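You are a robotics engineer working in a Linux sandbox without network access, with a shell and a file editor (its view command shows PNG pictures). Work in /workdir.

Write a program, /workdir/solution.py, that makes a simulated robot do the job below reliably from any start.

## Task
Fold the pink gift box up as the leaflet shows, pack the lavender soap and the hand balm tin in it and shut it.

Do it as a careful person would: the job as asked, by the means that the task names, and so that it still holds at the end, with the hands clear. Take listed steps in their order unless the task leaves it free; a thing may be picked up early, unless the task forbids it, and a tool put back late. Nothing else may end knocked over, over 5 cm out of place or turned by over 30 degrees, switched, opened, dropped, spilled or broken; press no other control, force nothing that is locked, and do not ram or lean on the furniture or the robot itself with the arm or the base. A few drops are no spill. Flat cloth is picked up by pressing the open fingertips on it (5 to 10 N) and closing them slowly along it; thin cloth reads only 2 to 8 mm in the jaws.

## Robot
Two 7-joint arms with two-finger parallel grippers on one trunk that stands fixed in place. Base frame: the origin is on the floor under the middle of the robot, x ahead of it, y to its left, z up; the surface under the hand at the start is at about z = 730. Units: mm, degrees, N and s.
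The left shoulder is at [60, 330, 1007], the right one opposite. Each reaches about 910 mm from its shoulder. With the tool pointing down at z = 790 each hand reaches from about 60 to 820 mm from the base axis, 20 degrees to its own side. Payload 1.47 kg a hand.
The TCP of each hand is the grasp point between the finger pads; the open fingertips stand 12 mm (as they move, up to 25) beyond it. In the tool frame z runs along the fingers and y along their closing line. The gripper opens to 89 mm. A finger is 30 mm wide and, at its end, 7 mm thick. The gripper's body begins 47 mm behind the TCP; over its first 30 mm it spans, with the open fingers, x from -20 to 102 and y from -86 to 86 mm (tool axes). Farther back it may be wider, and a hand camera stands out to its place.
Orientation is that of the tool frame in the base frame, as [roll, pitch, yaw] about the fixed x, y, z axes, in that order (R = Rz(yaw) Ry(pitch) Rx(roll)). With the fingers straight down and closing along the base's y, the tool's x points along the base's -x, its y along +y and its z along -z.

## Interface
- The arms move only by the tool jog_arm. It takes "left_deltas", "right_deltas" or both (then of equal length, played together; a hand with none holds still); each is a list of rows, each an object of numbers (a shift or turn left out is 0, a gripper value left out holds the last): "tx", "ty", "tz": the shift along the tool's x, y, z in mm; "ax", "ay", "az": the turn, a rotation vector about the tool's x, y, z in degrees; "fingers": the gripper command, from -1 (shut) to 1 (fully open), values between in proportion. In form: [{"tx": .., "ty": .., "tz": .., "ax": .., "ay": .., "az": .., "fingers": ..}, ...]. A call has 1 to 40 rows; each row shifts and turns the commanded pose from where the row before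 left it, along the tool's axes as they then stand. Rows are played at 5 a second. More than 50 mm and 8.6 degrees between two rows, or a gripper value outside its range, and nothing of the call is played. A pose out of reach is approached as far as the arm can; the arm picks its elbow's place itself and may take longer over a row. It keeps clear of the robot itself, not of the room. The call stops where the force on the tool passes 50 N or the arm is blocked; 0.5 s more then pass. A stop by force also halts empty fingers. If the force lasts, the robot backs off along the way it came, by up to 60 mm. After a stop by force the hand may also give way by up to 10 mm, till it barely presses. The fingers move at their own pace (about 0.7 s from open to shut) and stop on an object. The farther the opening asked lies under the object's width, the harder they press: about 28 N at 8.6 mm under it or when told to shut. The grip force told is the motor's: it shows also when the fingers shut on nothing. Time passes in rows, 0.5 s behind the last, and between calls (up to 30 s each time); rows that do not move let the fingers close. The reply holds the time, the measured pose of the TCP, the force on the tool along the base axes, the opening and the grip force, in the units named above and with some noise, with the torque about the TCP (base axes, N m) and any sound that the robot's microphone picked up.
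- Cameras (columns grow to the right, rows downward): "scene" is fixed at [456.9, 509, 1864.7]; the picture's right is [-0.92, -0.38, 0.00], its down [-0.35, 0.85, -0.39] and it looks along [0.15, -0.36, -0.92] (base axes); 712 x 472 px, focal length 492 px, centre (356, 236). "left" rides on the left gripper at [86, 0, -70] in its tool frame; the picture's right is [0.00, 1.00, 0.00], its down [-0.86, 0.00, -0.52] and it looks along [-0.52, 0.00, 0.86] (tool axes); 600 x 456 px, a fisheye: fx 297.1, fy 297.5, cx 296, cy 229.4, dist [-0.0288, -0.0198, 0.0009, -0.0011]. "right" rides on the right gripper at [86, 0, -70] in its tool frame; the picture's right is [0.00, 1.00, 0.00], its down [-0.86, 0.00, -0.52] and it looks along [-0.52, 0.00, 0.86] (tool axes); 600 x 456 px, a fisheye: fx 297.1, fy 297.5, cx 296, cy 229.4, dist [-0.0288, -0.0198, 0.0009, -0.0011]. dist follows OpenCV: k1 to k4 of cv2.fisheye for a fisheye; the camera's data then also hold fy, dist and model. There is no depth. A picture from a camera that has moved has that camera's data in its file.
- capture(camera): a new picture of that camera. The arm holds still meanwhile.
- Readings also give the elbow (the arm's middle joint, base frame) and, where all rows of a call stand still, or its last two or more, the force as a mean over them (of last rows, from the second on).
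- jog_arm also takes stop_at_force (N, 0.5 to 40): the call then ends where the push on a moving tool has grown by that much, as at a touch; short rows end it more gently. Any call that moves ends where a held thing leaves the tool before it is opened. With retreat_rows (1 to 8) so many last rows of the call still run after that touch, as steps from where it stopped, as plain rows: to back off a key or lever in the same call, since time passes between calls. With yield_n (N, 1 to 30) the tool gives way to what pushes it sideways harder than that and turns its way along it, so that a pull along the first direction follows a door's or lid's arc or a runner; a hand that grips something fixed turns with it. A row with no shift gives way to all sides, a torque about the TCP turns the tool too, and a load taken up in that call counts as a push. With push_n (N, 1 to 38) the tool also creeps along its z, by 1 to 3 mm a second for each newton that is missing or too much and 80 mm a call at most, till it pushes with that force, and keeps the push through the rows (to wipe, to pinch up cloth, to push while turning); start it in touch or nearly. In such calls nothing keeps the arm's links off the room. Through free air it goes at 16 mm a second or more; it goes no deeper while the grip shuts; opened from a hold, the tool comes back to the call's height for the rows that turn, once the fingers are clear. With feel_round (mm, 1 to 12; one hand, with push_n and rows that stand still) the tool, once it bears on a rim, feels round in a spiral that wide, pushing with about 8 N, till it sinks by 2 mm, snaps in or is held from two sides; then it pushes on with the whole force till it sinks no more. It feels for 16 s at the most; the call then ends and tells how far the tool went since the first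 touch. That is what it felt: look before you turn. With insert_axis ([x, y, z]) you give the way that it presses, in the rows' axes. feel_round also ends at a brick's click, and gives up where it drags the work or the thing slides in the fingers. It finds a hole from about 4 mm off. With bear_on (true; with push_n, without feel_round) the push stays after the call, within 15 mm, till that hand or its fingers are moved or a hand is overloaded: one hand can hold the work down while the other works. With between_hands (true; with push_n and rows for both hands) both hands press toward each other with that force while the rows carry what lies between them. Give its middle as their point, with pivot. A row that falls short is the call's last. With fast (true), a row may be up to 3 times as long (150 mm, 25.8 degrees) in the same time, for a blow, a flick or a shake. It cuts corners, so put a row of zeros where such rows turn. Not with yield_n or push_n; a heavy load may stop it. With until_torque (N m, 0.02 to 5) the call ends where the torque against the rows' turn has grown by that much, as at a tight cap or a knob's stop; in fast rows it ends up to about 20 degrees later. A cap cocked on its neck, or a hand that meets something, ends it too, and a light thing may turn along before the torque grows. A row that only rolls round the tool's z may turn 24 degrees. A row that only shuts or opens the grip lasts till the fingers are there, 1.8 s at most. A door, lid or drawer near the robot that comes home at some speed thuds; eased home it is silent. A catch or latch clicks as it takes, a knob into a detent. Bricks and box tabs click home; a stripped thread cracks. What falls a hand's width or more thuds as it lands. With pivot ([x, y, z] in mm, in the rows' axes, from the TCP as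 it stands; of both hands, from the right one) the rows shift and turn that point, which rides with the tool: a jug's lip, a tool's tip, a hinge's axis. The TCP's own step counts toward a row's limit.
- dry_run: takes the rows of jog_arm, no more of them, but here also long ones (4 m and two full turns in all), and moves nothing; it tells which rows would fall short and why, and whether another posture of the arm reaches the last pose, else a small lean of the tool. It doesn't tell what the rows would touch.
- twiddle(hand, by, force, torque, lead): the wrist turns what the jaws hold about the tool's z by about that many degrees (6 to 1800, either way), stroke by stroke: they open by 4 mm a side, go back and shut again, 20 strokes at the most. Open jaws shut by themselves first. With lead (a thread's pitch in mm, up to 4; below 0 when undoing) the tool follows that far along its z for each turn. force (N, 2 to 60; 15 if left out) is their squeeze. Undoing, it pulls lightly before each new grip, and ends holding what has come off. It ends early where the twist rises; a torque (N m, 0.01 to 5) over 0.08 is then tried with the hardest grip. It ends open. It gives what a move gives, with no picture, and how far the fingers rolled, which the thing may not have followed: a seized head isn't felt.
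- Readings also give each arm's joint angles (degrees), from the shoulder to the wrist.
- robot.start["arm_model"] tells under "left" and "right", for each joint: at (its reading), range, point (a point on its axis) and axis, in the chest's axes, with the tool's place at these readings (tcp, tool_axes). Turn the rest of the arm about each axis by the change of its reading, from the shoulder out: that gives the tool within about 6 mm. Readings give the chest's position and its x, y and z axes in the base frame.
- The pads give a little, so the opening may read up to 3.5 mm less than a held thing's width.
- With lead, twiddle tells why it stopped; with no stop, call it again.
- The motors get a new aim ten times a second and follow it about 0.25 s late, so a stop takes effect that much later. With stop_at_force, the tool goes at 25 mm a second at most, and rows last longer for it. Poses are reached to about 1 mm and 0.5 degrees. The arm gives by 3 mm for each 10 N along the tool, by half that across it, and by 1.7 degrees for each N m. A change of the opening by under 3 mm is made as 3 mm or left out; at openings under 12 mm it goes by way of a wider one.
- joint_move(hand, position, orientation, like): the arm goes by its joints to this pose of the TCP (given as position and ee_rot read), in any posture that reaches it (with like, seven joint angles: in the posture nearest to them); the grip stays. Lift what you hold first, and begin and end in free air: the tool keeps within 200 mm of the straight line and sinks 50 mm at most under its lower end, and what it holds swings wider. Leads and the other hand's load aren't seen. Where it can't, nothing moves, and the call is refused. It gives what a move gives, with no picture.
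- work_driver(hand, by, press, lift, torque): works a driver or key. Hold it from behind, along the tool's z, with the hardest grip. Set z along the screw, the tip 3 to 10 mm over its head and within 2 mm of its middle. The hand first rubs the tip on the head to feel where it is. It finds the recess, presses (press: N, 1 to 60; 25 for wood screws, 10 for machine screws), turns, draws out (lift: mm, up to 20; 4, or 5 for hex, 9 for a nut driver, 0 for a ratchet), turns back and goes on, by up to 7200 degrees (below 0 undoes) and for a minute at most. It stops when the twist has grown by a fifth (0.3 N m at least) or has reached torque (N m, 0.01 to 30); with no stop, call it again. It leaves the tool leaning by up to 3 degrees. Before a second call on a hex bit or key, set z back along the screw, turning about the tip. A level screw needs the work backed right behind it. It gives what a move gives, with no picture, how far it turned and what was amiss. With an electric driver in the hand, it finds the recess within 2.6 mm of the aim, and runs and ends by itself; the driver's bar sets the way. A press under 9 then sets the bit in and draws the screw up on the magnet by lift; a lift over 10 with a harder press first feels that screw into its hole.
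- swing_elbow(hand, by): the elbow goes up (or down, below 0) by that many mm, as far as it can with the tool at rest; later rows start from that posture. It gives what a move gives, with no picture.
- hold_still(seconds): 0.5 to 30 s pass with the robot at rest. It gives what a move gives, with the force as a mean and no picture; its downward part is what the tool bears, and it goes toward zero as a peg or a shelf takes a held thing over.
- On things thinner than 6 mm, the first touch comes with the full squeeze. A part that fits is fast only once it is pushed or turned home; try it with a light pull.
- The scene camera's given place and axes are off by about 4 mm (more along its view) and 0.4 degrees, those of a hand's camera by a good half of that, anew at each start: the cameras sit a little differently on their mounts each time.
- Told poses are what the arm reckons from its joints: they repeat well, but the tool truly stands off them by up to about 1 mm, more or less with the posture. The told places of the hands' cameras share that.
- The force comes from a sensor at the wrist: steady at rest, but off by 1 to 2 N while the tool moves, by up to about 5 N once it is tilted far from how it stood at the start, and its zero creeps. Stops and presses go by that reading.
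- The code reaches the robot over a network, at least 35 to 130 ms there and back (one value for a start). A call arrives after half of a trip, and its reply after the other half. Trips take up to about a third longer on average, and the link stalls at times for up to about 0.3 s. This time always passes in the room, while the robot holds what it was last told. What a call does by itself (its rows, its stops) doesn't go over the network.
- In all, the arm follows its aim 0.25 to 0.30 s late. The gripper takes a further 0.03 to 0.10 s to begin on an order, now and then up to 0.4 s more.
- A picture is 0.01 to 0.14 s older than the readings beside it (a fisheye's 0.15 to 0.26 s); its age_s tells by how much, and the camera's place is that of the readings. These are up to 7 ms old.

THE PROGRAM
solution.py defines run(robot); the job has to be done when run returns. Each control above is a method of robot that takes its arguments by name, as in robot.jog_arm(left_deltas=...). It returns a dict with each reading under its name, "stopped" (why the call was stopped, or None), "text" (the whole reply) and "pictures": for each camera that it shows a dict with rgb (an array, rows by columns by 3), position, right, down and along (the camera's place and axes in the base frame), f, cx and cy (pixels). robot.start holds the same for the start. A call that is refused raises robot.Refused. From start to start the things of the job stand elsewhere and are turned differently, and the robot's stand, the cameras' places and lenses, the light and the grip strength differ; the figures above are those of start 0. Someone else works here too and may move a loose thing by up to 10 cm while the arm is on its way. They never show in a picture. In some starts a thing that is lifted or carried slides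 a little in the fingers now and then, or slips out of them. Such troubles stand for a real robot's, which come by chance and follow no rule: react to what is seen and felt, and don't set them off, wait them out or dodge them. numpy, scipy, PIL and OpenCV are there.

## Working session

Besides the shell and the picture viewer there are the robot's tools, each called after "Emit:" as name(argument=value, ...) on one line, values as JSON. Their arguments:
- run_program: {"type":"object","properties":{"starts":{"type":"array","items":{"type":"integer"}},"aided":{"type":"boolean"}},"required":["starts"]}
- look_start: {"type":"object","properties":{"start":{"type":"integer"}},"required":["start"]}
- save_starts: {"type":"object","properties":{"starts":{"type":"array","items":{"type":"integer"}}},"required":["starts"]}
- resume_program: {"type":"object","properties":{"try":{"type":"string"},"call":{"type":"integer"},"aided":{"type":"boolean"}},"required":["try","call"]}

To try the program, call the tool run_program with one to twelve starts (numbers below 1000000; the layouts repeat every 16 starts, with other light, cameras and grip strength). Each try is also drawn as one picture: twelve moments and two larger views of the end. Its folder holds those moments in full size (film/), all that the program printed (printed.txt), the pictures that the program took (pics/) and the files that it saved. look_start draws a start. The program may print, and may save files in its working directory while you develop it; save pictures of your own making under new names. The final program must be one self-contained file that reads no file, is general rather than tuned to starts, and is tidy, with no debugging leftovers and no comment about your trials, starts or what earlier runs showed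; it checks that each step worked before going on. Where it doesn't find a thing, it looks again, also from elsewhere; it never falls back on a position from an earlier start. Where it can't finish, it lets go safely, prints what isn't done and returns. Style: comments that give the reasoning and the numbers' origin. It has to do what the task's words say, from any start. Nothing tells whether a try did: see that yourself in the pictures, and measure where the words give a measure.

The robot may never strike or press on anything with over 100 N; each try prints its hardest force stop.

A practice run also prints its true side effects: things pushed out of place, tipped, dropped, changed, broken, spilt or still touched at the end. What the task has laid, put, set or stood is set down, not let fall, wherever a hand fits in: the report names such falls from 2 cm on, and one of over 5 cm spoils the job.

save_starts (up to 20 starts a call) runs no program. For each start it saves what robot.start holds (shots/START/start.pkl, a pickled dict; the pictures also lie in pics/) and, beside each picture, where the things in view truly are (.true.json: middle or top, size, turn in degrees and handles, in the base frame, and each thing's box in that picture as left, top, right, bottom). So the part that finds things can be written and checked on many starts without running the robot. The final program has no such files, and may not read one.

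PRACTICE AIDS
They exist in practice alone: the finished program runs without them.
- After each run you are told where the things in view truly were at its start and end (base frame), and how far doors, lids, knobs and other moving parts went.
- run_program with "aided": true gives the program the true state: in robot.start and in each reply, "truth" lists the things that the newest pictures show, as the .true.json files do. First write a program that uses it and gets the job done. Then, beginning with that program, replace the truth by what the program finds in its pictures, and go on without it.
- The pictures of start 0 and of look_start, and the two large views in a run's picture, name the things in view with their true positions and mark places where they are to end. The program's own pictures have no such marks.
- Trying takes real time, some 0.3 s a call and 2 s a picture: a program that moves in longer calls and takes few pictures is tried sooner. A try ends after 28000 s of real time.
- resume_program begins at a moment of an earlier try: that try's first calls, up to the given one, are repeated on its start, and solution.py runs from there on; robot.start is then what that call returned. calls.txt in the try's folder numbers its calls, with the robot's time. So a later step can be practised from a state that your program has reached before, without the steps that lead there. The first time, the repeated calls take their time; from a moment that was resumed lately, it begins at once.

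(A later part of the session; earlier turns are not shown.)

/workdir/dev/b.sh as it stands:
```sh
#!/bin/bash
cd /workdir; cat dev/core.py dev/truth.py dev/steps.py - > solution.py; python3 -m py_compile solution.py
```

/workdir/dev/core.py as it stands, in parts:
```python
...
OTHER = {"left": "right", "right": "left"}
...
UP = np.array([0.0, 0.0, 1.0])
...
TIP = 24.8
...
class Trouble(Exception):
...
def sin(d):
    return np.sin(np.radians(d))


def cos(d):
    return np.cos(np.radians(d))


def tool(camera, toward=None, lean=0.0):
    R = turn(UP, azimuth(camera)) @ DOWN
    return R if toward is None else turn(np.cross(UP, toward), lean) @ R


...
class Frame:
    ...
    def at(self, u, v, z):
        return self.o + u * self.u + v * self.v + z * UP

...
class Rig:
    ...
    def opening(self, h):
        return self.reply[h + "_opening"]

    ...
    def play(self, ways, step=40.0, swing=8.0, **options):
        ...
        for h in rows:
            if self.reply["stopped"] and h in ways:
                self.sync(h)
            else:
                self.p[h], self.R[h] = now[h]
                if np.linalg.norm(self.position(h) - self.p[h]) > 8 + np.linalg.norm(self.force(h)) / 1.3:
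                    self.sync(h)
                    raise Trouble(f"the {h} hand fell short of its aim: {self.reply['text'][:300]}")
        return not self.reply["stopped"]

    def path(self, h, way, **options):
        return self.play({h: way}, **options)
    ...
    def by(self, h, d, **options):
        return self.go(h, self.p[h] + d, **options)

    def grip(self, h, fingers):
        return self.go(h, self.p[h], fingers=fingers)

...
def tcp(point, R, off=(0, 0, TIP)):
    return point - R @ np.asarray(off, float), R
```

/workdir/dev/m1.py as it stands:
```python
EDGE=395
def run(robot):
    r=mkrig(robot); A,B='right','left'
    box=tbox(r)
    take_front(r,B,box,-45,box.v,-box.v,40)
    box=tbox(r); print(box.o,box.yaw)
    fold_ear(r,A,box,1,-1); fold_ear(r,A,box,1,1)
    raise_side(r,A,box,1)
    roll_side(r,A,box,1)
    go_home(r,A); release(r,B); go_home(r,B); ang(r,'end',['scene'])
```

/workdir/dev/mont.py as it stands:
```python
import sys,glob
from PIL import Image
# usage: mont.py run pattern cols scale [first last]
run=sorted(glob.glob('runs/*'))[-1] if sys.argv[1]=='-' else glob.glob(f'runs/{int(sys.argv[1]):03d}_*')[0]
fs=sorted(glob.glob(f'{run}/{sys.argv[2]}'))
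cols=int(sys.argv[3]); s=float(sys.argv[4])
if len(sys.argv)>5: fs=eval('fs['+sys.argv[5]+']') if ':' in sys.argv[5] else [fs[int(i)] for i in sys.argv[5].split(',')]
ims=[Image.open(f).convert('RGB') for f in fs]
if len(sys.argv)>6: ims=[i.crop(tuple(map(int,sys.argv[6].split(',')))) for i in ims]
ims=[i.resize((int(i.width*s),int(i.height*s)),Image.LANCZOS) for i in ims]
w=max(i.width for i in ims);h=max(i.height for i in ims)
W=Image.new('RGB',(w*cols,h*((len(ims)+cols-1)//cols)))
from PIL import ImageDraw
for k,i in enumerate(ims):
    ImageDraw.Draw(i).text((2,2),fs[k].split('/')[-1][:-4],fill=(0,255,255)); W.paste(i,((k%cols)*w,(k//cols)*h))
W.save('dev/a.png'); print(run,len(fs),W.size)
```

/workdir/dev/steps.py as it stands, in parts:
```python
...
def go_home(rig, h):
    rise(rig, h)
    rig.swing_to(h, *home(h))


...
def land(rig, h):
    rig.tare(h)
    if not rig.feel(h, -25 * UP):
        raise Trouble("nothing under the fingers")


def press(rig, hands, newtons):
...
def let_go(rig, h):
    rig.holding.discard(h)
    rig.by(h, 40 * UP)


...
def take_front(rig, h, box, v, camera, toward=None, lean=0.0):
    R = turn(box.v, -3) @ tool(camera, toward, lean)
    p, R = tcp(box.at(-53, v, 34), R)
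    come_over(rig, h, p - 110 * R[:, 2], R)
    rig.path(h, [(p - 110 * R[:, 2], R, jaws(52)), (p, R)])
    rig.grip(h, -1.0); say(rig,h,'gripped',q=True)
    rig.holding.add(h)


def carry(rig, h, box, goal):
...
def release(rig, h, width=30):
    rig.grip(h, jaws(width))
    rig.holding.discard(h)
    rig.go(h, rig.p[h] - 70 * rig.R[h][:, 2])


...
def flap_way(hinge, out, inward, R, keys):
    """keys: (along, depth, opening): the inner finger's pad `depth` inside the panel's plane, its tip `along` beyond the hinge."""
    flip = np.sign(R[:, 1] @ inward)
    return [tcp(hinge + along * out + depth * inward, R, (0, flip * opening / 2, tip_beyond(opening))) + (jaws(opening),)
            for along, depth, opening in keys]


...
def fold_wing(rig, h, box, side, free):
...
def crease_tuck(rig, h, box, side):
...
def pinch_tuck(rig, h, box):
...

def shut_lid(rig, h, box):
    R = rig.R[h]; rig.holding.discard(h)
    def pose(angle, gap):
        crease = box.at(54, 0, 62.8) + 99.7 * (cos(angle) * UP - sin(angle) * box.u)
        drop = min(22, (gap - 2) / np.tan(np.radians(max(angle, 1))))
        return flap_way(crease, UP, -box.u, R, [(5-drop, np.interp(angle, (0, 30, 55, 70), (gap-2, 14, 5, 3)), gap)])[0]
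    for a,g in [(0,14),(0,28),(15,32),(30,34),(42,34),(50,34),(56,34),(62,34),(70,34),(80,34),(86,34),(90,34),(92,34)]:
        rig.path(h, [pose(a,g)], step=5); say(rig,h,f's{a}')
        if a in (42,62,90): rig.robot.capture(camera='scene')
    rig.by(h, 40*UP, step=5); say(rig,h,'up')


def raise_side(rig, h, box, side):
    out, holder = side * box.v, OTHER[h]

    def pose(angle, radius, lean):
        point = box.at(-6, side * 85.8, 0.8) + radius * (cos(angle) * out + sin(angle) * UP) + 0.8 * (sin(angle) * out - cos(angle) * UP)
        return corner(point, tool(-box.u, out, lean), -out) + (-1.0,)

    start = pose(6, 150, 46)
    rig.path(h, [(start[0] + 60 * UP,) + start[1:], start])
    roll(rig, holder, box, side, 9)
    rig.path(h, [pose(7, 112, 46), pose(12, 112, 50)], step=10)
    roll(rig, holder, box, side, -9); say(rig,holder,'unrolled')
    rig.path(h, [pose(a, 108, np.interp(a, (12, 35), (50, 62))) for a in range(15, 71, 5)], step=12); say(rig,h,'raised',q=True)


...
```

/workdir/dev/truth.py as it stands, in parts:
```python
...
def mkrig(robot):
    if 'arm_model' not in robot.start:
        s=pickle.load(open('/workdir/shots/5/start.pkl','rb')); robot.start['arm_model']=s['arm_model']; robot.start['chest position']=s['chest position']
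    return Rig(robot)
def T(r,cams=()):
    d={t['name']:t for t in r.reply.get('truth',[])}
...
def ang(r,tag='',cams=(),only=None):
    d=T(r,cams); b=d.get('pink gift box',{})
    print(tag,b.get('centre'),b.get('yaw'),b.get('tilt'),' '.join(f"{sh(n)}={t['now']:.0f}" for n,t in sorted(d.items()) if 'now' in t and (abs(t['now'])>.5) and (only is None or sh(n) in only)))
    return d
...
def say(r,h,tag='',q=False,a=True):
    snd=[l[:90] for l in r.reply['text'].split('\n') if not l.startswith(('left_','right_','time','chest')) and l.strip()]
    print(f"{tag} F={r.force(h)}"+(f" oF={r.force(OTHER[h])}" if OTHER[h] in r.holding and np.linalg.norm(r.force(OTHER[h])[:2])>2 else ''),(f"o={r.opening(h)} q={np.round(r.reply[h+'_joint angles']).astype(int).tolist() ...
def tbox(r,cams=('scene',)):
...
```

Emit:
resume_program(try="028_start5", call=142, aided=true)

```text
start 5: the program ran to its end; ended at 331 s after 38 calls; force stops 1, the hardest at 50 N; side effects: gift box on the floor; picture: runs/029_start5/film.png
truly, at the start (base frame, mm): pink gift box middle [568.0, 11.0, 731.0], turned -86.0 degrees; lavender soap middle [601.0, 408.0, 739.0], turned 7.0 degrees; pink gift box inside top [572.0, 11.0, 732.0], turned -86.0 degrees; hand balm tin middle [562.0, -248.0, 739.0], turned -109.0 degrees; pink gift box right front ear middle [496.0, -100.0, 731.0], turned to -0.0 degrees (shut 90.0, open 0.0); pink gift box right inner wall middle [581.0, -172.0, 731.0], turned to -0.0 degrees (shut 90.0, open 0.0); pink gift box right wall top middle [579.0, -139.0, 731.0], turned to -0.0 degrees (shut 90.0, open 0.0); pink gift box right outer wall middle [577.0, -106.0, 731.0], turned to -0.0 degrees (shut 90.0, open 0.0); pink gift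 box front wall middle [487.0, 5.0, 731.0], turned to 0.0 degrees (shut 90.0, open 0.0); pink gift box right back ear middle [656.0, -89.0, 731.0], turned to 0.0 degrees (shut 90.0, open 0.0); pink gift box left front ear middle [481.0, 111.0, 731.0], turned to -0.0 degrees (shut 90.0, open 0.0); pink gift box back wall middle [650.0, 16.0, 731.0], turned to -0.0 degrees (shut 90.0, open 0.0); pink gift box right lid wing middle [739.0, -78.0, 731.0], turned to 0.0 degrees (shut 90.0, open 0.0); pink gift box left outer wall middle [560.0, 128.0, 731.0], turned to -0.0 degrees (shut 90.0, open 0.0)
truly, at the end (base frame, mm): pink gift box middle [393.0, -129.0, 1.0], turned 101.0 degrees; lavender soap middle [601.0, 408.0, 739.0], turned 7.0 degrees; hand balm tin middle [499.0, -480.0, 739.0], turned -109.0 degrees
truly, parts that move: pink gift box right front ear turns from 90 (shut) to 0 (open) degrees: -0 at the start, -9.8 to 145.9 on the way, 81.3 at the end; pink gift box right inner wall turns from 90 (shut) to 0 (open) degrees: -0 at the start, -0 to 106.8 on the way, 59.9 at the end; pink gift box right wall top turns from 90 (shut) to 0 (open) degrees: -0 at the start, -0.1 to 91.3 on the way, 47.6 at the end; pink gift box right outer wall turns from 90 (shut) to 0 (open) degrees: -0 at the start, -0.8 to 90.4 on the way, 50.8 at the end; pink gift box front wall turns from 90 (shut) to 0 (open) degrees: 0 at the start, 0 to 87.7 on the way, 63.7 at the end; pink gift box right back ear turns from 90 (shut) to 0 (open) degrees: 0 at the start, -11 to 141.4 on the way, 89.4 at the end; pink gift box left front ear turns from 90 (shut) to 0 (open) degrees: -0 at the start, -10.2 to -0 on the way, -3.7 at the end; pink gift box back wall turns from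 90 (shut) to 0 (open) degrees: -0 at the start, -0 to 93 on the way, 83.8 at the end
 F=[-0.4  0.5 -0.1]   ["left joints allow a turn about the tool's z of: [130.0, -290.0]", "right joints allow a turn about the tool's z of: [320.0, -30.0]", 'stops so far: 1, the hardest at 50 N'] 
off F=[-0.2  0.5 -0.5]   ["left joints allow a turn about the tool's z of: [130.0, -290.0]", "right joints allow a turn about the tool's z of: [320.0, -20.0]", 'stops so far: 1, the hardest at 50 N'] 
e2 F=[-0.5  0.6 -0.4]   ["left joints allow a turn about the tool's z of: [130.0, -290.0]", "right joints allow a turn about the tool's z of: [310.0, -30.0]", 'stops so far: 1, the hardest at 50 N'] lfe=-7 box=(493,11,731,78,0)
e3 F=[-0.4  0.6 -0.2]   ["left joints allow a turn about the tool's z of: [130.0, -290.0]", "right joints allow a turn about the tool's z of: [310.0, -30.0]", 'stops so far: 1, the hardest at 50 N'] 
off F=[-0.5  0.4 -0.4]   ["left joints allow a turn about the tool's z of: [130.0, -290.0]", "right joints allow a turn about the tool's z of: [320.0, -30.0]", 'stops so far: 1, the hardest at 50 N'] lfe=-10
unrolled F=[-0.1 -0.2  0.3]   ["left joints allow a turn about the tool's z of: [130.0, -290.0]", 'stops so far: 1, the hardest at 50 N'] 
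raised F=[-0.5  0.6 -0.2] o=0.0 q=[12, 26, -16, 121, 76, 74, -55]  ["left joints allow a turn about the tool's z of: [130.0, -290.0]", "right joints allow a turn about the tool's z of: [230.0, -120.0]", 'stops so far: 1, the hardest at 50 N'] 
155 o=21.7 F=[ 1.4 -2.7  7.9]   ["left joints allow a turn about the tool's z of: [130.0, -290.0]", "right joints allow a turn about the tool's z of: [190.0, -240.0]", 'stops so far: 1, the hardest at 50 N'] fw=81 lfe=-4 llw=-32 low=1 rfe=90 riw=105 rwt=74 box=(442,12,772,93,53)
166 o=11.2 F=[ 0.  -0.3  0.4]   ["left joints allow a turn about the tool's z of: [130.0, -290.0]", "right joints allow a turn about the tool's z of: [190.0, -240.0]", 'stops so far: 1, the hardest at 50 N'] fw=64 llw=-14 rfe=81 riw=60 row=51 rwt=48 box=(427,24,768,92,45)
pinch F=[-0.2 -0.5  0.5] o=0.0 q=[56, 30, -30, 116, 24, 40, 10]  ["left joints allow a turn about the tool's z of: [130.0, -290.0]", "right joints allow a turn about the tool's z of: [190.0, -240.0]", 'stops so far: 1, the hardest at 50 N'] box=(425,24,765,92,42)
open F=[-0.1 -0.3  0.3]   ["left joints allow a turn about the tool's z of: [130.0, -290.0]", "right joints allow a turn about the tool's z of: [190.0, -240.0]", 'stops so far: 1, the hardest at 50 N'] lid=0 box=(424,24,768,93,46)
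end [393.0, -129.0, 1.0] 101.0 0
```

```bash
cd /workdir && head -5 runs/029_start5/printed.txt | cut -c1-400; python3 - <<'E'
s=open('dev/truth.py').read()
s=s.replace("('left_','right_','time','chest')","('left','right','time','chest','stop')")
open('dev/truth.py','w').write(s)
E
python3 dev/mont.py - 'film/*' 4 0.5 0:12; sed -n '142,152p' runs/029_start5/calls.txt | tr '\n' ';'
```

```text
gripped F=[-0.5 -0.4  0.5] o=0.0 q=[-1, 31, 16, 109, 48, 45, -113]  ["left joints allow a turn about the tool's z of: [130.0, -290.0]", 'stops so far: 1, the hardest at 50 N'] bw=84 fw=87 lfe=-10 lid=1 rbe=89 rfe=89 riw=101 rlw=1 row=90 rwt=78 tf=1 box=(522,-13,731,90,0)
[521.9 -12.7 730. ] 179.8140541153451
e2 F=[-0.3  0.5 -0.4]   ["left joints allow a turn about the tool's z of: [130.0, -290.0]", "right joints allow a turn about the tool's z of: [320.0, -30.0]", 'stops so far: 1, the hardest at 50 N'] lbe=-10 lfe=-6 liw=1 lwt=1 box=(494,7,731,76,0)
e3 F=[-0.4  0.5 -0.1]   ["left joints allow a turn about the tool's z of: [130.0, -290.0]", "right joints allow a turn about the tool's z of: [320.0, -30.0]", 'stops so far: 1, the hardest at 50 N'] 
off F=[-0.2  0.5 -0.5]   ["left joints allow a turn about the tool's z of: [130.0, -290.0]", "right joints allow a turn about the tool's z of: [320.0, -20.0]", 'stops so far: 1, the hardest at 50 N'] 
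runs/029_start5 12 (1280, 600)
142 256.7 s capture;143 256.8 s capture;144 259.6 s joint_move;145 261.6 s jog_arm;146 262.7 s jog_arm;147 262.8 s capture;148 266.7 s jog_arm;149 270.6 s jog_arm;150 274.2 s jog_arm;151 277.7 s jog_arm;152 279.8 s jog_arm;
```

View /workdir/dev/a.png

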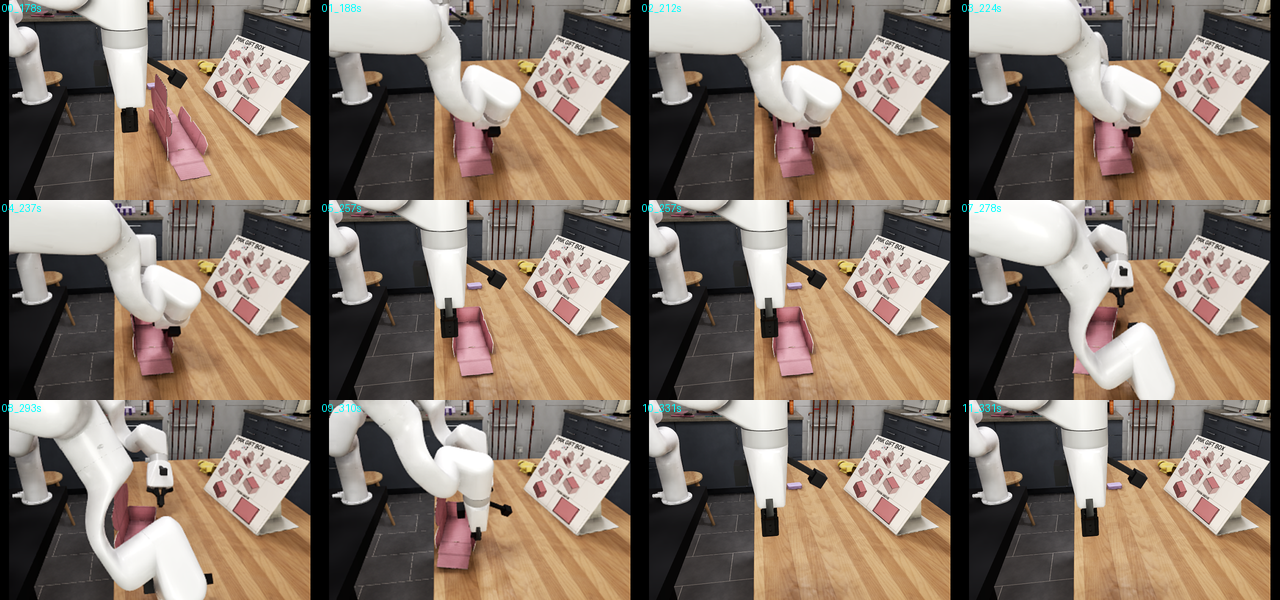

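```bash
cd /workdir && python3 - <<'E'
s=open('dev/steps.py').read()
s=s.replace("""    rig.grip(h, -1.0); say(rig,h,'gripped',q=True)
""","""    rig.grip(h, -1.0); say(rig,h,'gripped',q=True)
    if not 1 < rig.opening(h) < 4:
        raise Trouble("the front wall is not in the jaws")
""")
open('dev/steps.py','w').write(s)
s=open('dev/core.py').read()
s=s.replace("""        return not self.reply["stopped"]

    def path""","""        if self.reply["stopped"] and "stop_at_force" not in options:
            raise Trouble(self.reply["stopped"])
        return not self.reply["stopped"]

    def path""")
open('dev/core.py','w').write(s)
E
sed -i 's/take_front(r,B,box,-45/take_front(r,B,box,-25/' dev/m1.py; dev/b.sh < dev/m1.py
```

```text
(no output)
```

Emit:
resume_program(try="028_start5", call=142, aided=true)

```text
start 5: the program ran to its end; ended at 331 s after 38 calls; force stops 0; side effects: none; picture: runs/030_start5/film.png
truly, at the start (base frame, mm): pink gift box middle [568.0, 11.0, 731.0], turned -86.0 degrees; lavender soap middle [601.0, 408.0, 739.0], turned 7.0 degrees; pink gift box inside top [572.0, 11.0, 732.0], turned -86.0 degrees; hand balm tin middle [562.0, -248.0, 739.0], turned -109.0 degrees; pink gift box right front ear middle [496.0, -100.0, 731.0], turned to -0.0 degrees (shut 90.0, open 0.0); pink gift box right inner wall middle [581.0, -172.0, 731.0], turned to -0.0 degrees (shut 90.0, open 0.0); pink gift box right wall top middle [579.0, -139.0, 731.0], turned to -0.0 degrees (shut 90.0, open 0.0); pink gift box right outer wall middle [577.0, -106.0, 731.0], turned to -0.0 degrees (shut 90.0, open 0.0); pink gift box front wall middle [487.0, 5.0, 731.0], turned to 0.0 degrees (shut 90.0, open 0.0);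 pink gift box right back ear middle [656.0, -89.0, 731.0], turned to 0.0 degrees (shut 90.0, open 0.0); pink gift box left front ear middle [481.0, 111.0, 731.0], turned to -0.0 degrees (shut 90.0, open 0.0); pink gift box back wall middle [650.0, 16.0, 731.0], turned to -0.0 degrees (shut 90.0, open 0.0); pink gift box right lid wing middle [739.0, -78.0, 731.0], turned to 0.0 degrees (shut 90.0, open 0.0); pink gift box left outer wall middle [560.0, 128.0, 731.0], turned to -0.0 degrees (shut 90.0, open 0.0)
truly, at the end (base frame, mm): pink gift box middle [523.0, 1.0, 731.0], turned 90.0 degrees; lavender soap middle [601.0, 408.0, 739.0], turned 7.0 degrees; pink gift box inside top [519.0, 1.0, 732.0], turned 90.0 degrees; hand balm tin middle [499.0, -480.0, 739.0], turned -109.0 degrees; pink gift box right lid wing middle [473.0, 101.0, 844.0], turned to 1.3 degrees (shut 90.0, open 0.0); pink gift box left lid wing middle [472.0, -100.0, 844.0], turned to -0.1 degrees (shut 90.0, open 0.0); pink gift box right wall top middle [523.0, 84.0, 794.0], turned to 77.0 degrees (shut 90.0, open 0.0); pink gift box left wall top middle [523.0, -83.0, 793.0], turned to 84.2 degrees (shut 90.0, open 0.0); pink gift box tuck flap middle [472.0, 1.0, 921.0], turned to 1.1 degrees (shut 90.0, open 0.0); pink gift box right back ear middle [495.0, 84.0, 760.0], turned to 89.5 degrees (shut 90.0, open 0.0); pink gift box left back ear middle [495.0, -83.0, 760.0], turned to 89.5 degrees (shut 90.0, open 0.0); pink gift box right outer wall middle [523.0, 87.0, 762.0], turned to 89.7 degrees (shut 90.0, open 0.0); pink gift box left outer wall middle [523.0, -85.0, 762.0], turned to 89.6 degrees (shut 90.0, open 0.0); pink gift box right inner wall middle [523.0, 81.0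, 764.0], turned to 102.2 degrees (shut 90.0, open 0.0); pink gift box left inner wall middle [523.0, -80.0, 763.0], turned to 95.1 degrees (shut 90.0, open 0.0); pink gift box right front ear middle [554.0, 84.0, 762.0], turned to 89.4 degrees (shut 90.0, open 0.0)
truly, parts that move: pink gift box right front ear turns from 90 (shut) to 0 (open) degrees: -0 at the start, -0 to 89.5 on the way, 89.4 at the end; pink gift box right inner wall turns from 90 (shut) to 0 (open) degrees: -0 at the start, -0 to 102.4 on the way, 102.2 at the end; pink gift box right wall top turns from 90 (shut) to 0 (open) degrees: -0 at the start, -0 to 77 on the way, 77 at the end; pink gift box right outer wall turns from 90 (shut) to 0 (open) degrees: -0 at the start, -0 to 89.7 on the way, 89.7 at the end; pink gift box front wall turns from 90 (shut) to 0 (open) degrees: 0 at the start, 0 to 87.3 on the way, 86.8 at the end; pink gift box right back ear turns from 90 (shut) to 0 (open) degrees: 0 at the start, 0 to 89.5 on the way, 89.5 at the end; pink gift box left front ear turns from 90 (shut) to 0 (open) degrees: -0 at the start, -9.7 to 150 on the way, 89.4 at the end; pink gift box back wall turns from 90 (shut) to 0 (open) degrees: -0 at the start, -0 to 91.2 on the way, 90.3 at the end
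gripped F=[-0.3 -0.4  0.4] o=2.1 q=[3, 37, 19, 107, 49, 38, -111]   bw=84 fw=87 lbe=-10 lfe=-10 lid=1 rbe=89 rfe=89 riw=102 rlw=1 row=90 rwt=77 box=(524,0,731,90,0)
[524.   -0.2 730. ] 180.0
e2 F=[-1.   0.4 -0.3]    lfe=138 liw=1 lwt=1
e3 F=[-0.5  0.5 -0.4]    lfe=150
off F=[-0.5  0.5 -0.2]    lfe=84
e2 F=[-1.2 -0.5 -0.2]    bw=91 lbe=138 rbe=90 rfe=90
e3 F=[-1.8 -0.1  0.3]    lbe=155
off F=[-0.6  0.5 -0.4]    lbe=87 rfe=89
unrolled F=[0.  0.2 0.3]    liw=6 low=12 lwt=7 lid=0 box=(523,0,731,90,0)
raised F=[-0.7  0.1 -0.4] o=0.0 q=[12, 26, -14, 121, 76, 73, -54]   lbe=88 lfe=86 liw=7 low=63
155 o=20.3 F=[-0.1  0.5  0.5]    lbe=89 lfe=89 liw=63 low=89 lwt=101 box=(524,0,731,90,0)
166 o=17.1 F=[-0.6  3.8  3.1] oF=[ 0.3 -3.2 -0.1]    liw=65 lwt=100 box=(524,-2,731,91,0)
pinch F=[-0.4  1.5  5.4] oF=[ 0.7 -2.7 -0.7] o=6.6 q=[55, 31, -29, 114, 23, 41, 12]   lbe=90 liw=99 low=90 lwt=82 box=(524,-1,731,91,0)
open F=[-0.1 -0.2  0.4]    liw=96 lwt=83 box=(524,0,731,90,0)
end [523.0, 1.0, 731.0] 90.0 0 lbe=90 liw=95 low=90 lwt=84 rbe=90 rfe=89 riw=102 rlw=1 row=90 rwt=77 tf=1
```

```bash
cd /workdir
python3 - <<'E'
s=open('dev/truth.py').read()
s=s.replace("    return Rig(robot)\n","""    return Rig(Spy(robot))
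class Spy:
    def __init__(s,r): s.r=r; s.start=r.start; s.Refused=r.Refused
    def __getattr__(s,n):
        def f(**k):
            o=getattr(s.r,n)(**k)
            if n!='capture':
                snd=[l[:120] for l in o['text'].split('\\n') if not l.startswith(('left','right','time','chest','stop')) and l.strip()]
                if snd: print('   SND',o['time'],snd,[k for k in o if not k.startswith(('left','right','chest'))])
            return o
        return f
""").replace("snd or '',","")
open('dev/truth.py','w').write(s)
E
cat > dev/m1.py <<'E'
EDGE=395
def run(robot):
    r=mkrig(robot); A,B='left','right'
    box=tbox(r)
    for h,s in ((A,-1),(B,1)):
        R=tool(-s*box.v,s*box.v,15)
        r.path(h,[tcp(box.at(-10,s*130,230),R)+(-1.0,),tcp(box.at(-10,s*75,100),R),tcp(box.at(-10,s*75,76),R)])
        land(r,h); press(r,[h],12); say(r,h,'pressed'); let_go(r,h); say(r,h,'off'); r.by(h,s*100*box.v); go_home(r,h)
    box=tbox(r)
    take_front(r,B,box,25,-box.v,box.v,45)
    crease_tuck(r,A,box,-1)
    fold_wing(r,A,box,-1,18)
    r.by(A,120*UP)
    pinch_tuck(r,A,box)
    release(r,B); r.by(B,100*box.v)
    fold_wing(r,B,box,1,0)
    r.by(B,100*box.v); print('MARK',r.reply['time'])
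    shut_lid(r,A,box)
    go_home(r,A); go_home(r,B); ang(r,'end',['scene'])
E
dev/b.sh < dev/m1.py; tail -1 runs/030_start5/calls.txt
```

```text
180 331.2 s capture
```

Emit:
resume_program(try="030_start5", call=180, aided=true)

```text
start 5: the program crashed; ended at 453 s after 80 calls; force stops 1, the hardest at 52 N; side effects: gift box lid is still touched; gift box flap is still touched; picture: runs/031_start5/film.png
truly, at the start (base frame, mm): pink gift box middle [568.0, 11.0, 731.0], turned -86.0 degrees; lavender soap middle [601.0, 408.0, 739.0], turned 7.0 degrees; pink gift box inside top [572.0, 11.0, 732.0], turned -86.0 degrees; hand balm tin middle [562.0, -248.0, 739.0], turned -109.0 degrees; pink gift box right front ear middle [496.0, -100.0, 731.0], turned to -0.0 degrees (shut 90.0, open 0.0); pink gift box right inner wall middle [581.0, -172.0, 731.0], turned to -0.0 degrees (shut 90.0, open 0.0); pink gift box right wall top middle [579.0, -139.0, 731.0], turned to -0.0 degrees (shut 90.0, open 0.0); pink gift box right outer wall middle [577.0, -106.0, 731.0], turned to -0.0 degrees (shut 90.0, open 0.0); pink gift box front wall middle [487.0, 5.0, 731.0], turned to 0.0 degrees (shut 90.0, open 0.0); pink gift box right back ear middle [656.0, -89.0, 731.0], turned to 0.0 degrees (shut 90.0, open 0.0); pink gift box left front ear middle [481.0, 111.0, 731.0], turned to -0.0 degrees (shut 90.0, open 0.0); pink gift box back wall middle [650.0, 16.0, 731.0], turned to -0.0 degrees (shut 90.0, open 0.0); pink gift box right lid wing middle [739.0, -78.0, 731.0], turned to 0.0 degrees (shut 90.0, open 0.0); pink gift box left outer wall middle [560.0, 128.0, 731.0], turned to -0.0 degrees (shut 90.0, open 0.0)
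truly, at the end (base frame, mm): pink gift box middle [584.0, -2.0, 731.0], turned 89.0 degrees; lavender soap middle [601.0, 408.0, 739.0], turned 7.0 degrees; pink gift box inside top [580.0, -2.0, 732.0], turned 89.0 degrees; pink gift box tuck flap middle [559.0, -2.0, 867.0], turned to 146.7 degrees (shut 90.0, open 0.0); pink gift box lid middle [541.0, -1.0, 843.0], turned to 5.9 degrees (shut 90.0, open 0.0); pink gift box right lid wing middle [565.0, 79.0, 840.0], turned to 83.0 degrees (shut 90.0, open 0.0); pink gift box back wall middle [534.0, -1.0, 762.0], turned to 91.2 degrees (shut 90.0, open 0.0); pink gift box left lid wing middle [561.0, -88.0, 841.0], turned to 68.3 degrees (shut 90.0, open 0.0); pink gift box right wall top middle [586.0, 82.0, 793.0], turned to 87.3 degrees (shut 90.0, open 0.0); pink gift box left wall top middle [583.0, -86.0, 793.0], turned to 88.1 degrees (shut 90.0, open 0.0); pink gift box right inner wall middle [585.0, 79.0, 763.0], turned to 92.0 degrees (shut 90.0, open 0.0); pink gift box right back ear middle [557.0, 82.0, 760.0], turned to 89.5 degrees (shut 90.0, open 0.0); pink gift box front wall middle [635.0, -3.0, 762.0], turned to 89.4 degrees (shut 90.0, open 0.0); pink gift box right outer wall middle [586.0, 84.0, 762.0], turned to 89.6 degrees (shut 90.0, open 0.0); pink gift box left inner wall middle [583.0, -83.0, 763.0], turned to 91.2 degrees (shut 90.0, open 0.0); pink gift box left back ear middle [555.0, -85.0, 760.0], turned to 89.5 degrees (shut 90.0, open 0.0)
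truly, parts that move: pink gift box right front ear turns from 90 (shut) to 0 (open) degrees: -0 at the start, -0 to 89.8 on the way, 89.4 at the end; pink gift box right inner wall turns from 90 (shut) to 0 (open) degrees: -0 at the start, -0 to 102.4 on the way, 92 at the end; pink gift box right wall top turns from 90 (shut) to 0 (open) degrees: -0 at the start, -0 to 87.4 on the way, 87.3 at the end; pink gift box right outer wall turns from 90 (shut) to 0 (open) degrees: -0 at the start, -0 to 90.3 on the way, 89.6 at the end; pink gift box front wall turns from 90 (shut) to 0 (open) degrees: 0 at the start, 0 to 91.2 on the way, 89.4 at the end; pink gift box right back ear turns from 90 (shut) to 0 (open) degrees: 0 at the start, 0 to 89.8 on the way, 89.5 at the end; pink gift box left front ear turns from 90 (shut) to 0 (open) degrees: -0 at the start, -9.7 to 150 on the way, 89.4 at the end; pink gift box back wall turns from 90 (shut) to 0 (open) degrees: -0 at the start, -0 to 91.3 on the way, 91.2 at the end
90,1)
p(-5, 32, 46) F=[0.6 0.  2.5]   fw=87 lid=2 tf=109 box=(521,-1,731,90,0)
p(-18, 28, 36) F=[ 0.8 -0.2  2.7]   tf=134 box=(521,0,731,90,0)
p(-24, 18, 22) F=[1.  0.5 1.7]   lid=-3 tf=149 box=(520,0,731,90,0)
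p(-24, 10, 13) F=[0.9 0.4 0.2]   tf=163 box=(520,-1,731,90,0)
p(-24, 3, 0) F=[ 2.5 -0.5  0.1] oF=[-2.8  1.  -0.5]   bw=88 lid=1 tf=172 box=(519,0,731,90,0)
pinched F=[ 2.5 -0.8  0.3] oF=[-2.8  1.1 -0.7] o=5.9 q=[49, 8, -16, 124, 30, 40, -78]  box=(519,-1,731,90,0)
w(36, 0, 0) F=[-1.4  1.1 -1. ]   bw=90 llw=14 box=(516,1,731,92,0)
w(30, 22.0, 30.0) F=[-1.2  0.5 -1.3]   llw=46 box=(515,2,731,92,0)
w(20, 30, 42) F=[-0.2 -0.3 -1.2]   llw=66
w(0, 32.0, 44.0) F=[-0.6 -0.1 -1.2]   llw=99 box=(515,1,731,91,0)
w(-14, 28, 38) F=[ 0.4 -3.1 -1.1] oF=[-0.8  3.8  0.8]   llw=118 box=(515,3,731,92,0)
w(-18, 22, 26) F=[ 2.6 -6.1 -1.2] oF=[-2.9  6.4  1.8]   box=(514,4,731,91,0)
w3 F=[ 4.6 -5.7 -1. ] oF=[-4.8  6.5  2.4]   llw=119 box=(513,4,731,92,0)
off F=[-0.3  1.2 -1.1]   lbe=90 llw=68 box=(514,0,732,91,0)
MARK 439.0
s0 F=[0.2 0.  0.2]   fw=89 lbe=89 tf=153 box=(508,1,734,91,3)
s0 F=[ 0.1 -0.2  0.5]   lid=2 rbe=90 tf=129 box=(513,1,731,90,0)
s15 F=[-0.4  0.2  0.9]   bw=91 lid=6 tf=125 box=(525,0,731,89,0)
s30 F=[-0.2  0.2  1.2]   lid=9 tf=133 box=(536,0,731,88,0)
s42 F=[-0.3  0.1  1.5]   lid=7 tf=144 box=(553,-1,731,87,0)
s50 F=[0.2 0.  0.6]   lid=3 tf=148 box=(564,-1,731,88,0)
s56 F=[-0.2  0.   1.2]   tf=149 box=(570,-1,731,89,0)
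s62 F=[-2.5 -0.1  7.3]   tf=148 box=(572,-2,731,89,0)
s70 F=[-4.1  0.6 17.1]   lid=4 tf=147 box=(577,-2,731,89,0)
s80 F=[-10.3   4.1  32.7]   lid=7 tf=143
s86 F=[-13.1   5.7  41.9]   lid=8 tf=142
Traceback (most recent call last):
  File "solution.py", line 508, in run
    shut_lid(r,A,box)
    ~~~~~~~~^^^^^^^^^
  File "solution.py", line 456, in shut_lid
    rig.path(h, [pose(a,g)], step=5); say(rig,h,f's{a}')
    ~~~~~~~~^^^^^^^^^^^^^^^^^^^^^^^^
  File "solution.py", line 170, in path
    return self.play({h: way}, **options)
           ~~~~~~~~~^^^^^^^^^^^^^^^^^^^^^
  File "solution.py", line 166, in play
    raise Trouble(self.reply["stopped"])
<run_path>.Trouble: stopped in row 1 (left hand): the force on the tool passed its limit at 52 N (the readings are from after the stop); the commanded pose is now the measured one
```

```bash
cd /workdir && head -32 runs/031_start5/printed.txt | cut -c1-220; python3 dev/mont.py - 'pics/*scene.png' 2 1.3 2,3 220,80,600,400; ls runs/031_start5/pics | grep png | tr '\n' ' '
```

```text
pressed F=[-1.6  0.1 11.6]   bw=90 fw=86 liw=95 lwt=84 lid=-1 rbe=90 rfe=90 riw=92 rlw=1 row=90 rwt=87 tf=1 box=(524,0,731,90,0)
   SND 342.1 ['heard: click'] ['stopped', 'text', 'time', 'heard', 'truth', 'pictures']
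off F=[-0.1 -0.1  0. ]   fw=88 rfe=89 box=(523,1,731,90,0)
   SND 354.0 ['heard: click'] ['stopped', 'text', 'time', 'heard', 'truth', 'pictures']
pressed F=[-0.4 -0.3 10.4]   fw=89 lbe=90 lfe=90 liw=91 low=90 lwt=88
off F=[ 0.  -0.1 -0.7]   lfe=89 box=(521,0,731,90,0)
gripped F=[-0.1  0.2 -0.8] o=2.1 q=[3, 37, 16, 108, 58, 41, -120]  lid=0 box=(521,0,733,90,2)
tuck held F=[ 0.2 -0.3  0.3] o=2.1 q=[44, 6, -35, 135, 81, 68, -136]  bw=89 lbe=89 lid=-5 tf=4 box=(520,0,733,90,2)
t40 F=[ 0.3 -1.8  0.9] oF=[-1.7  1.5  0. ]   bw=88 fw=88 lid=0 tf=40 box=(520,0,732,90,1)
t80 F=[ 0.5 -1.6  0.3] oF=[-1.   2.  -0.5]   fw=87 lid=1 tf=80 box=(520,0,731,90,0)
t115 F=[-0.2 -2.2  5.1] oF=[-1.5  1.7 -0.1] o=2.1 q=[19, 54, -23, 97, 89, 124, -38]  lid=2 tf=115
off F=[-0.3 -0.4  0.5]   bw=89 fw=89 lid=-1 box=(520,0,733,90,2)
w(36, 0, 0) F=[-0.5 -0.2  0.2]   bw=90 fw=90 lbe=90 rlw=5 box=(521,0,733,90,3)
w(30, 31.0, 39.0) F=[-1.4  0.2  0.2]   bw=91 fw=91 lfe=90 rlw=32 box=(521,0,735,89,4)
w(20, 48, 60) F=[-1.1  0.7  0.3]   rlw=62 box=(521,0,735,90,5)
w(0, 41.0, 53.0) F=[-0.2  1.1  0.4]   fw=90 lid=4 rlw=101 box=(520,-1,733,90,3)
w(-14, 28, 38) F=[0.  0.9 0.1]   fw=88 lfe=89 lid=-1 rlw=133 box=(520,-1,732,90,1)
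w(-18, 22, 26) F=[0.2 0.6 0.1]   lid=-3 rlw=140 tf=64
w3 F=[ 0.3 -0.2  0.4]   lbe=89 lid=-4 rbe=89 rlw=148
off F=[-0.2 -0.4  0.4]   bw=89 fw=89 lid=-1 rlw=83 box=(521,0,733,90,2)
p(15, 34, 52) F=[0.2 0.3 1. ]   fw=88 lid=1 tf=74 box=(521,0,732,90,1)
p(-5, 32, 46) F=[0.6 0.  2.5]   fw=87 lid=2 tf=109 box=(521,-1,731,90,0)
p(-18, 28, 36) F=[ 0.8 -0.2  2.7]   tf=134 box=(521,0,731,90,0)
p(-24, 18, 22) F=[1.  0.5 1.7]   lid=-3 tf=149 box=(520,0,731,90,0)
p(-24, 10, 13) F=[0.9 0.4 0.2]   tf=163 box=(520,-1,731,90,0)
p(-24, 3, 0) F=[ 2.5 -0.5  0.1] oF=[-2.8  1.  -0.5]   bw=88 lid=1 tf=172 box=(519,0,731,90,0)
pinched F=[ 2.5 -0.8  0.3] oF=[-2.8  1.1 -0.7] o=5.9 q=[49, 8, -16, 124, 30, 40, -78]  box=(519,-1,731,90,0)
w(36, 0, 0) F=[-1.4  1.1 -1. ]   bw=90 llw=14 box=(516,1,731,92,0)
w(30, 22.0, 30.0) F=[-1.2  0.5 -1.3]   llw=46 box=(515,2,731,92,0)
w(20, 30, 42) F=[-0.2 -0.3 -1.2]   llw=66
w(0, 32.0, 44.0) F=[-0.6 -0.1 -1.2]   llw=99 box=(515,1,731,91,0)
w(-14, 28, 38) F=[ 0.4 -3.1 -1.1] oF=[-0.8  3.8  0.8]   llw=118 box=(515,3,731,92,0)
runs/031_start5 2 (988, 416)
224_scene.png 225_scene.png 249_scene.png 300_scene.png 304_scene.png 
```

View /workdir/dev/a.png

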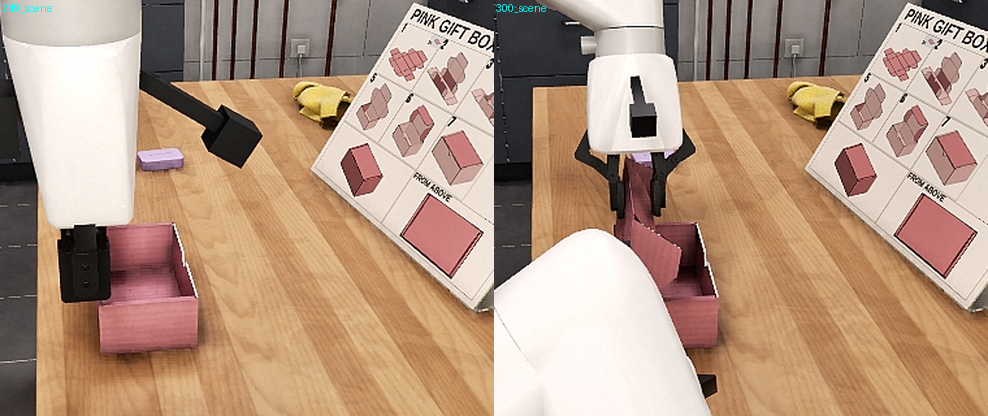

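```bash
cd /workdir
grep -n "43[5-9]\.[0-9] s\|44[01]\.[0-9] s" runs/031_start5/calls.txt | tr '\n' ';'
python3 - <<'E'
s=open('dev/steps.py').read()
i=s.index('def shut_lid'); j=s.index('def raise_side')
s=s[:i]+'''def shut_lid(rig, h, box, side):
    holder, out = OTHER[h], -side * box.v
    Rh = tool(-out, out, 45)
    p, _ = tcp(box.at(-54, -side * 76, 62), Rh, (-15, 0, TIP))
    rig.path(holder, [(p + 40 * UP + 30 * out - 30 * box.u, Rh, -1.0), (p + 12 * UP, Rh)])
    land(rig, holder); press(rig, [holder], 6); say(rig,holder,'hold',q=True)
    R = rig.R[h]; rig.holding.discard(h)
    def pose(angle, gap):
        crease = box.at(51, 0, 62.8) + 99.7 * (cos(angle) * UP - sin(angle) * box.u)
        bite = min((gap - 2) * cos(62 - angle) / sin(62), (gap - 5) / sin(max(angle, 1)))
        return flap_way(crease, UP, -box.u, R, [(6 - bite * cos(angle), gap - bite * sin(angle) - 1, gap)])[0]
    for a,g in [(0,14),(0,28),(15,32),(30,34),(42,34),(50,34),(56,34),(62,34),(70,34),(80,34),(86,34),(90,34),(92,34)]:
        rig.path(h, [pose(a,g)], step=5); say(rig,h,f's{a}')
        if a in (50,90): rig.robot.capture(camera='scene')
        if a == 70: rig.holding.discard(holder); rig.by(holder, 10 * UP); rig.by(holder, 60 * out + 20 * UP)
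    rig.by(h, 40*UP, step=5); say(rig,h,'up')


'''+s[j:]
open('dev/steps.py','w').write(s)
E
cat > dev/m1.py <<'E'
EDGE=395
def run(robot):
    r=mkrig(robot); A,B='left','right'
    box=tbox(r); print(box.o,box.yaw)
    shut_lid(r,A,box,-1)
    go_home(r,A); go_home(r,B); ang(r,'end',['scene'])
E
dev/b.sh < dev/m1.py
```

```text
245:245 437.8 s jog_arm;246:246 439.0 s jog_arm;247:247 439.9 s jog_arm;248:248 440.9 s jog_arm;
```

Emit:
resume_program(try="031_start5", call=246, aided=true)

```text
start 5: the program crashed; ended at 465 s after 23 calls; force stops 0; side effects: gift box lid is still touched; gift box flap is still touched; picture: runs/032_start5/film.png
truly, at the start (base frame, mm): pink gift box middle [568.0, 11.0, 731.0], turned -86.0 degrees; lavender soap middle [601.0, 408.0, 739.0], turned 7.0 degrees; pink gift box inside top [572.0, 11.0, 732.0], turned -86.0 degrees; hand balm tin middle [562.0, -248.0, 739.0], turned -109.0 degrees; pink gift box right front ear middle [496.0, -100.0, 731.0], turned to -0.0 degrees (shut 90.0, open 0.0); pink gift box right inner wall middle [581.0, -172.0, 731.0], turned to -0.0 degrees (shut 90.0, open 0.0); pink gift box right wall top middle [579.0, -139.0, 731.0], turned to -0.0 degrees (shut 90.0, open 0.0); pink gift box right outer wall middle [577.0, -106.0, 731.0], turned to -0.0 degrees (shut 90.0, open 0.0); pink gift box front wall middle [487.0, 5.0, 731.0], turned to 0.0 degrees (shut 90.0, open 0.0); pink gift box right back ear middle [656.0, -89.0, 731.0], turned to 0.0 degrees (shut 90.0, open 0.0); pink gift box left front ear middle [481.0, 111.0, 731.0], turned to -0.0 degrees (shut 90.0, open 0.0); pink gift box back wall middle [650.0, 16.0, 731.0], turned to -0.0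 degrees (shut 90.0, open 0.0); pink gift box right lid wing middle [739.0, -78.0, 731.0], turned to 0.0 degrees (shut 90.0, open 0.0); pink gift box left outer wall middle [560.0, 128.0, 731.0], turned to -0.0 degrees (shut 90.0, open 0.0)
truly, at the end (base frame, mm): pink gift box middle [585.0, 13.0, 736.0], turned 90.0 degrees; lavender soap middle [601.0, 408.0, 739.0], turned 7.0 degrees; pink gift box inside top [581.0, 13.0, 736.0], turned 90.0 degrees; pink gift box tuck flap middle [551.0, 13.0, 869.0], turned to 145.6 degrees (shut 90.0, open 0.0); pink gift box lid middle [534.0, 13.0, 843.0], turned to 7.4 degrees (shut 90.0, open 0.0); pink gift box left lid wing middle [554.0, -75.0, 842.0], turned to 62.2 degrees (shut 90.0, open 0.0); pink gift box right lid wing middle [557.0, 93.0, 843.0], turned to 83.1 degrees (shut 90.0, open 0.0); pink gift box left wall top middle [580.0, -71.0, 797.0], turned to 97.2 degrees (shut 90.0, open 0.0); pink gift box back wall middle [532.0, 13.0, 762.0], turned to 91.0 degrees (shut 90.0, open 0.0); pink gift box left outer wall middle [582.0, -73.0, 766.0], turned to 89.6 degrees (shut 90.0, open 0.0); pink gift box left inner wall middle [582.0, -68.0, 766.0], turned to 82.1 degrees (shut 90.0, open 0.0); pink gift box right wall top middle [580.0, 97.0, 798.0], turned to 87.3 degrees (shut 90.0, open 0.0); pink gift box left back ear middle [554.0, -70.0, 762.0], turned to 89.5 degrees (shut 90.0, open 0.0); pink gift box left front ear middle [610.0, -71.0, 766.0], turned to 89.5 degrees (shut 90.0, open 0.0); pink gift box front wall middle [633.0, 13.0, 770.0], turned to 90.8 degrees (shut 90.0, open 0.0); pink gift box right inner wall middle [583.0, 94.0, 768.0], turned to 92.0 degrees (shut 90.0, open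 0.0)
truly, parts that move: pink gift box right front ear turns from 90 (shut) to 0 (open) degrees: -0 at the start, -0 to 89.8 on the way, 89.4 at the end; pink gift box right inner wall turns from 90 (shut) to 0 (open) degrees: -0 at the start, -0 to 102.2 on the way, 92 at the end; pink gift box right wall top turns from 90 (shut) to 0 (open) degrees: -0 at the start, -0 to 87.4 on the way, 87.3 at the end; pink gift box right outer wall turns from 90 (shut) to 0 (open) degrees: -0 at the start, -0 to 90.3 on the way, 89.6 at the end; pink gift box front wall turns from 90 (shut) to 0 (open) degrees: 0 at the start, 0 to 91.2 on the way, 90.8 at the end; pink gift box right back ear turns from 90 (shut) to 0 (open) degrees: 0 at the start, 0 to 89.8 on the way, 89.4 at the end; pink gift box left front ear turns from 90 (shut) to 0 (open) degrees: -0 at the start, -0 to 90 on the way, 89.5 at the end; pink gift box back wall turns from 90 (shut) to 0 (open) degrees: -0 at the start, -0 to 91.3 on the way, 91 at the end
[514.1   0.1 730. ] -179.07662354577593
hold F=[ 0.  -0.2  4.9] o=0.0 q=[-1, 29, 16, 113, 57, 45, -123]  bw=90 fw=89 lbe=90 lfe=89 liw=91 llw=68 low=90 lwt=88 rlw=83 rwt=87 tf=172 box=(514,1,731,91,1)
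s0 F=[0.5 0.2 0.5]   bw=89 fw=90 lbe=89 lfe=90 lid=-1 tf=122 box=(513,1,732,91,2)
s0 F=[0.5 0.1 1. ]   bw=90 fw=89 lbe=90 lfe=89 lid=2 tf=116 box=(512,0,731,91,0)
s15 F=[-0.3 -0.4  1.7]   bw=91 lid=12 tf=118 box=(513,1,732,91,1)
s30 F=[-1.1  1.4  3.3]   fw=90 lfe=90 liw=83 lwt=96 lid=21 tf=127 box=(519,4,732,87,1)
s42 F=[-3.   2.4  5.5]   liw=81 llw=67 lwt=98 lid=23 rlw=84 tf=136 box=(531,8,731,80,0)
s50 F=[-5.2  4.5  9.2] oF=[ 2.  -1.1  4.5]   fw=91 lfe=89 liw=80 llw=66 lwt=99 lid=24 tf=141 box=(538,9,731,76,0)
s56 F=[-4.5  4.5  8.6]   lfe=90 liw=81 lwt=98 tf=149 box=(548,9,731,73,0)
s62 F=[-7.9  4.8 14. ]   lfe=89 liw=80 lwt=99 rlw=85 box=(552,8,731,71,0)
s70 F=[-8.3  3.8 16.8] oF=[ 3.5 -3.   2.6]   lid=23 rlw=84 tf=156 box=(563,5,731,69,0)
s80 F=[-5.4  3.6 19.1]   lfe=90 liw=82 llw=64 lwt=97 tf=150 box=(569,10,731,82,0)
s86 F=[-7.4  3.6 28.6]   liw=81 llw=63 lwt=98 box=(571,10,731,82,0)
s90 F=[-10.2   5.8  34.9]   lfe=89 lid=24 tf=149
s92 F=[-10.8   6.1  38.9]   llw=62
Traceback (most recent call last):
  File "solution.py", line 501, in run
    shut_lid(r,A,box,-1)
    ~~~~~~~~^^^^^^^^^^^^
  File "solution.py", line 464, in shut_lid
    rig.by(h, 40*UP, step=5); say(rig,h,'up')
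    ~~~~~~^^^^^^^^^^^^^^^^^^
  File "solution.py", line 177, in by
    return self.go(h, self.p[h] + d, **options)
           ~~~~~~~^^^^^^^^^^^^^^^^^^^^^^^^^^^^^
  File "solution.py", line 174, in go
    return self.path(h, [goal if fingers is None else goal + (fingers,)], **options)
           ~~~~~~~~~^^^^^^^^^^^^^^^^^^^^^^^^^^^^^^^^^^^^^^^^^^^^^^^^^^^^^^^^^^^^^^^^
  File "solution.py", line 170, in path
    return self.play({h: way}, **options)
           ~~~~~~~~~^^^^^^^^^^^^^^^^^^^^^
  File "solution.py", line 166, in play
    raise Trouble(self.reply["stopped"])
<run_path>.Trouble: stopped in row 8 (left hand): the held thing left the tool; the commanded pose is now the measured one
```

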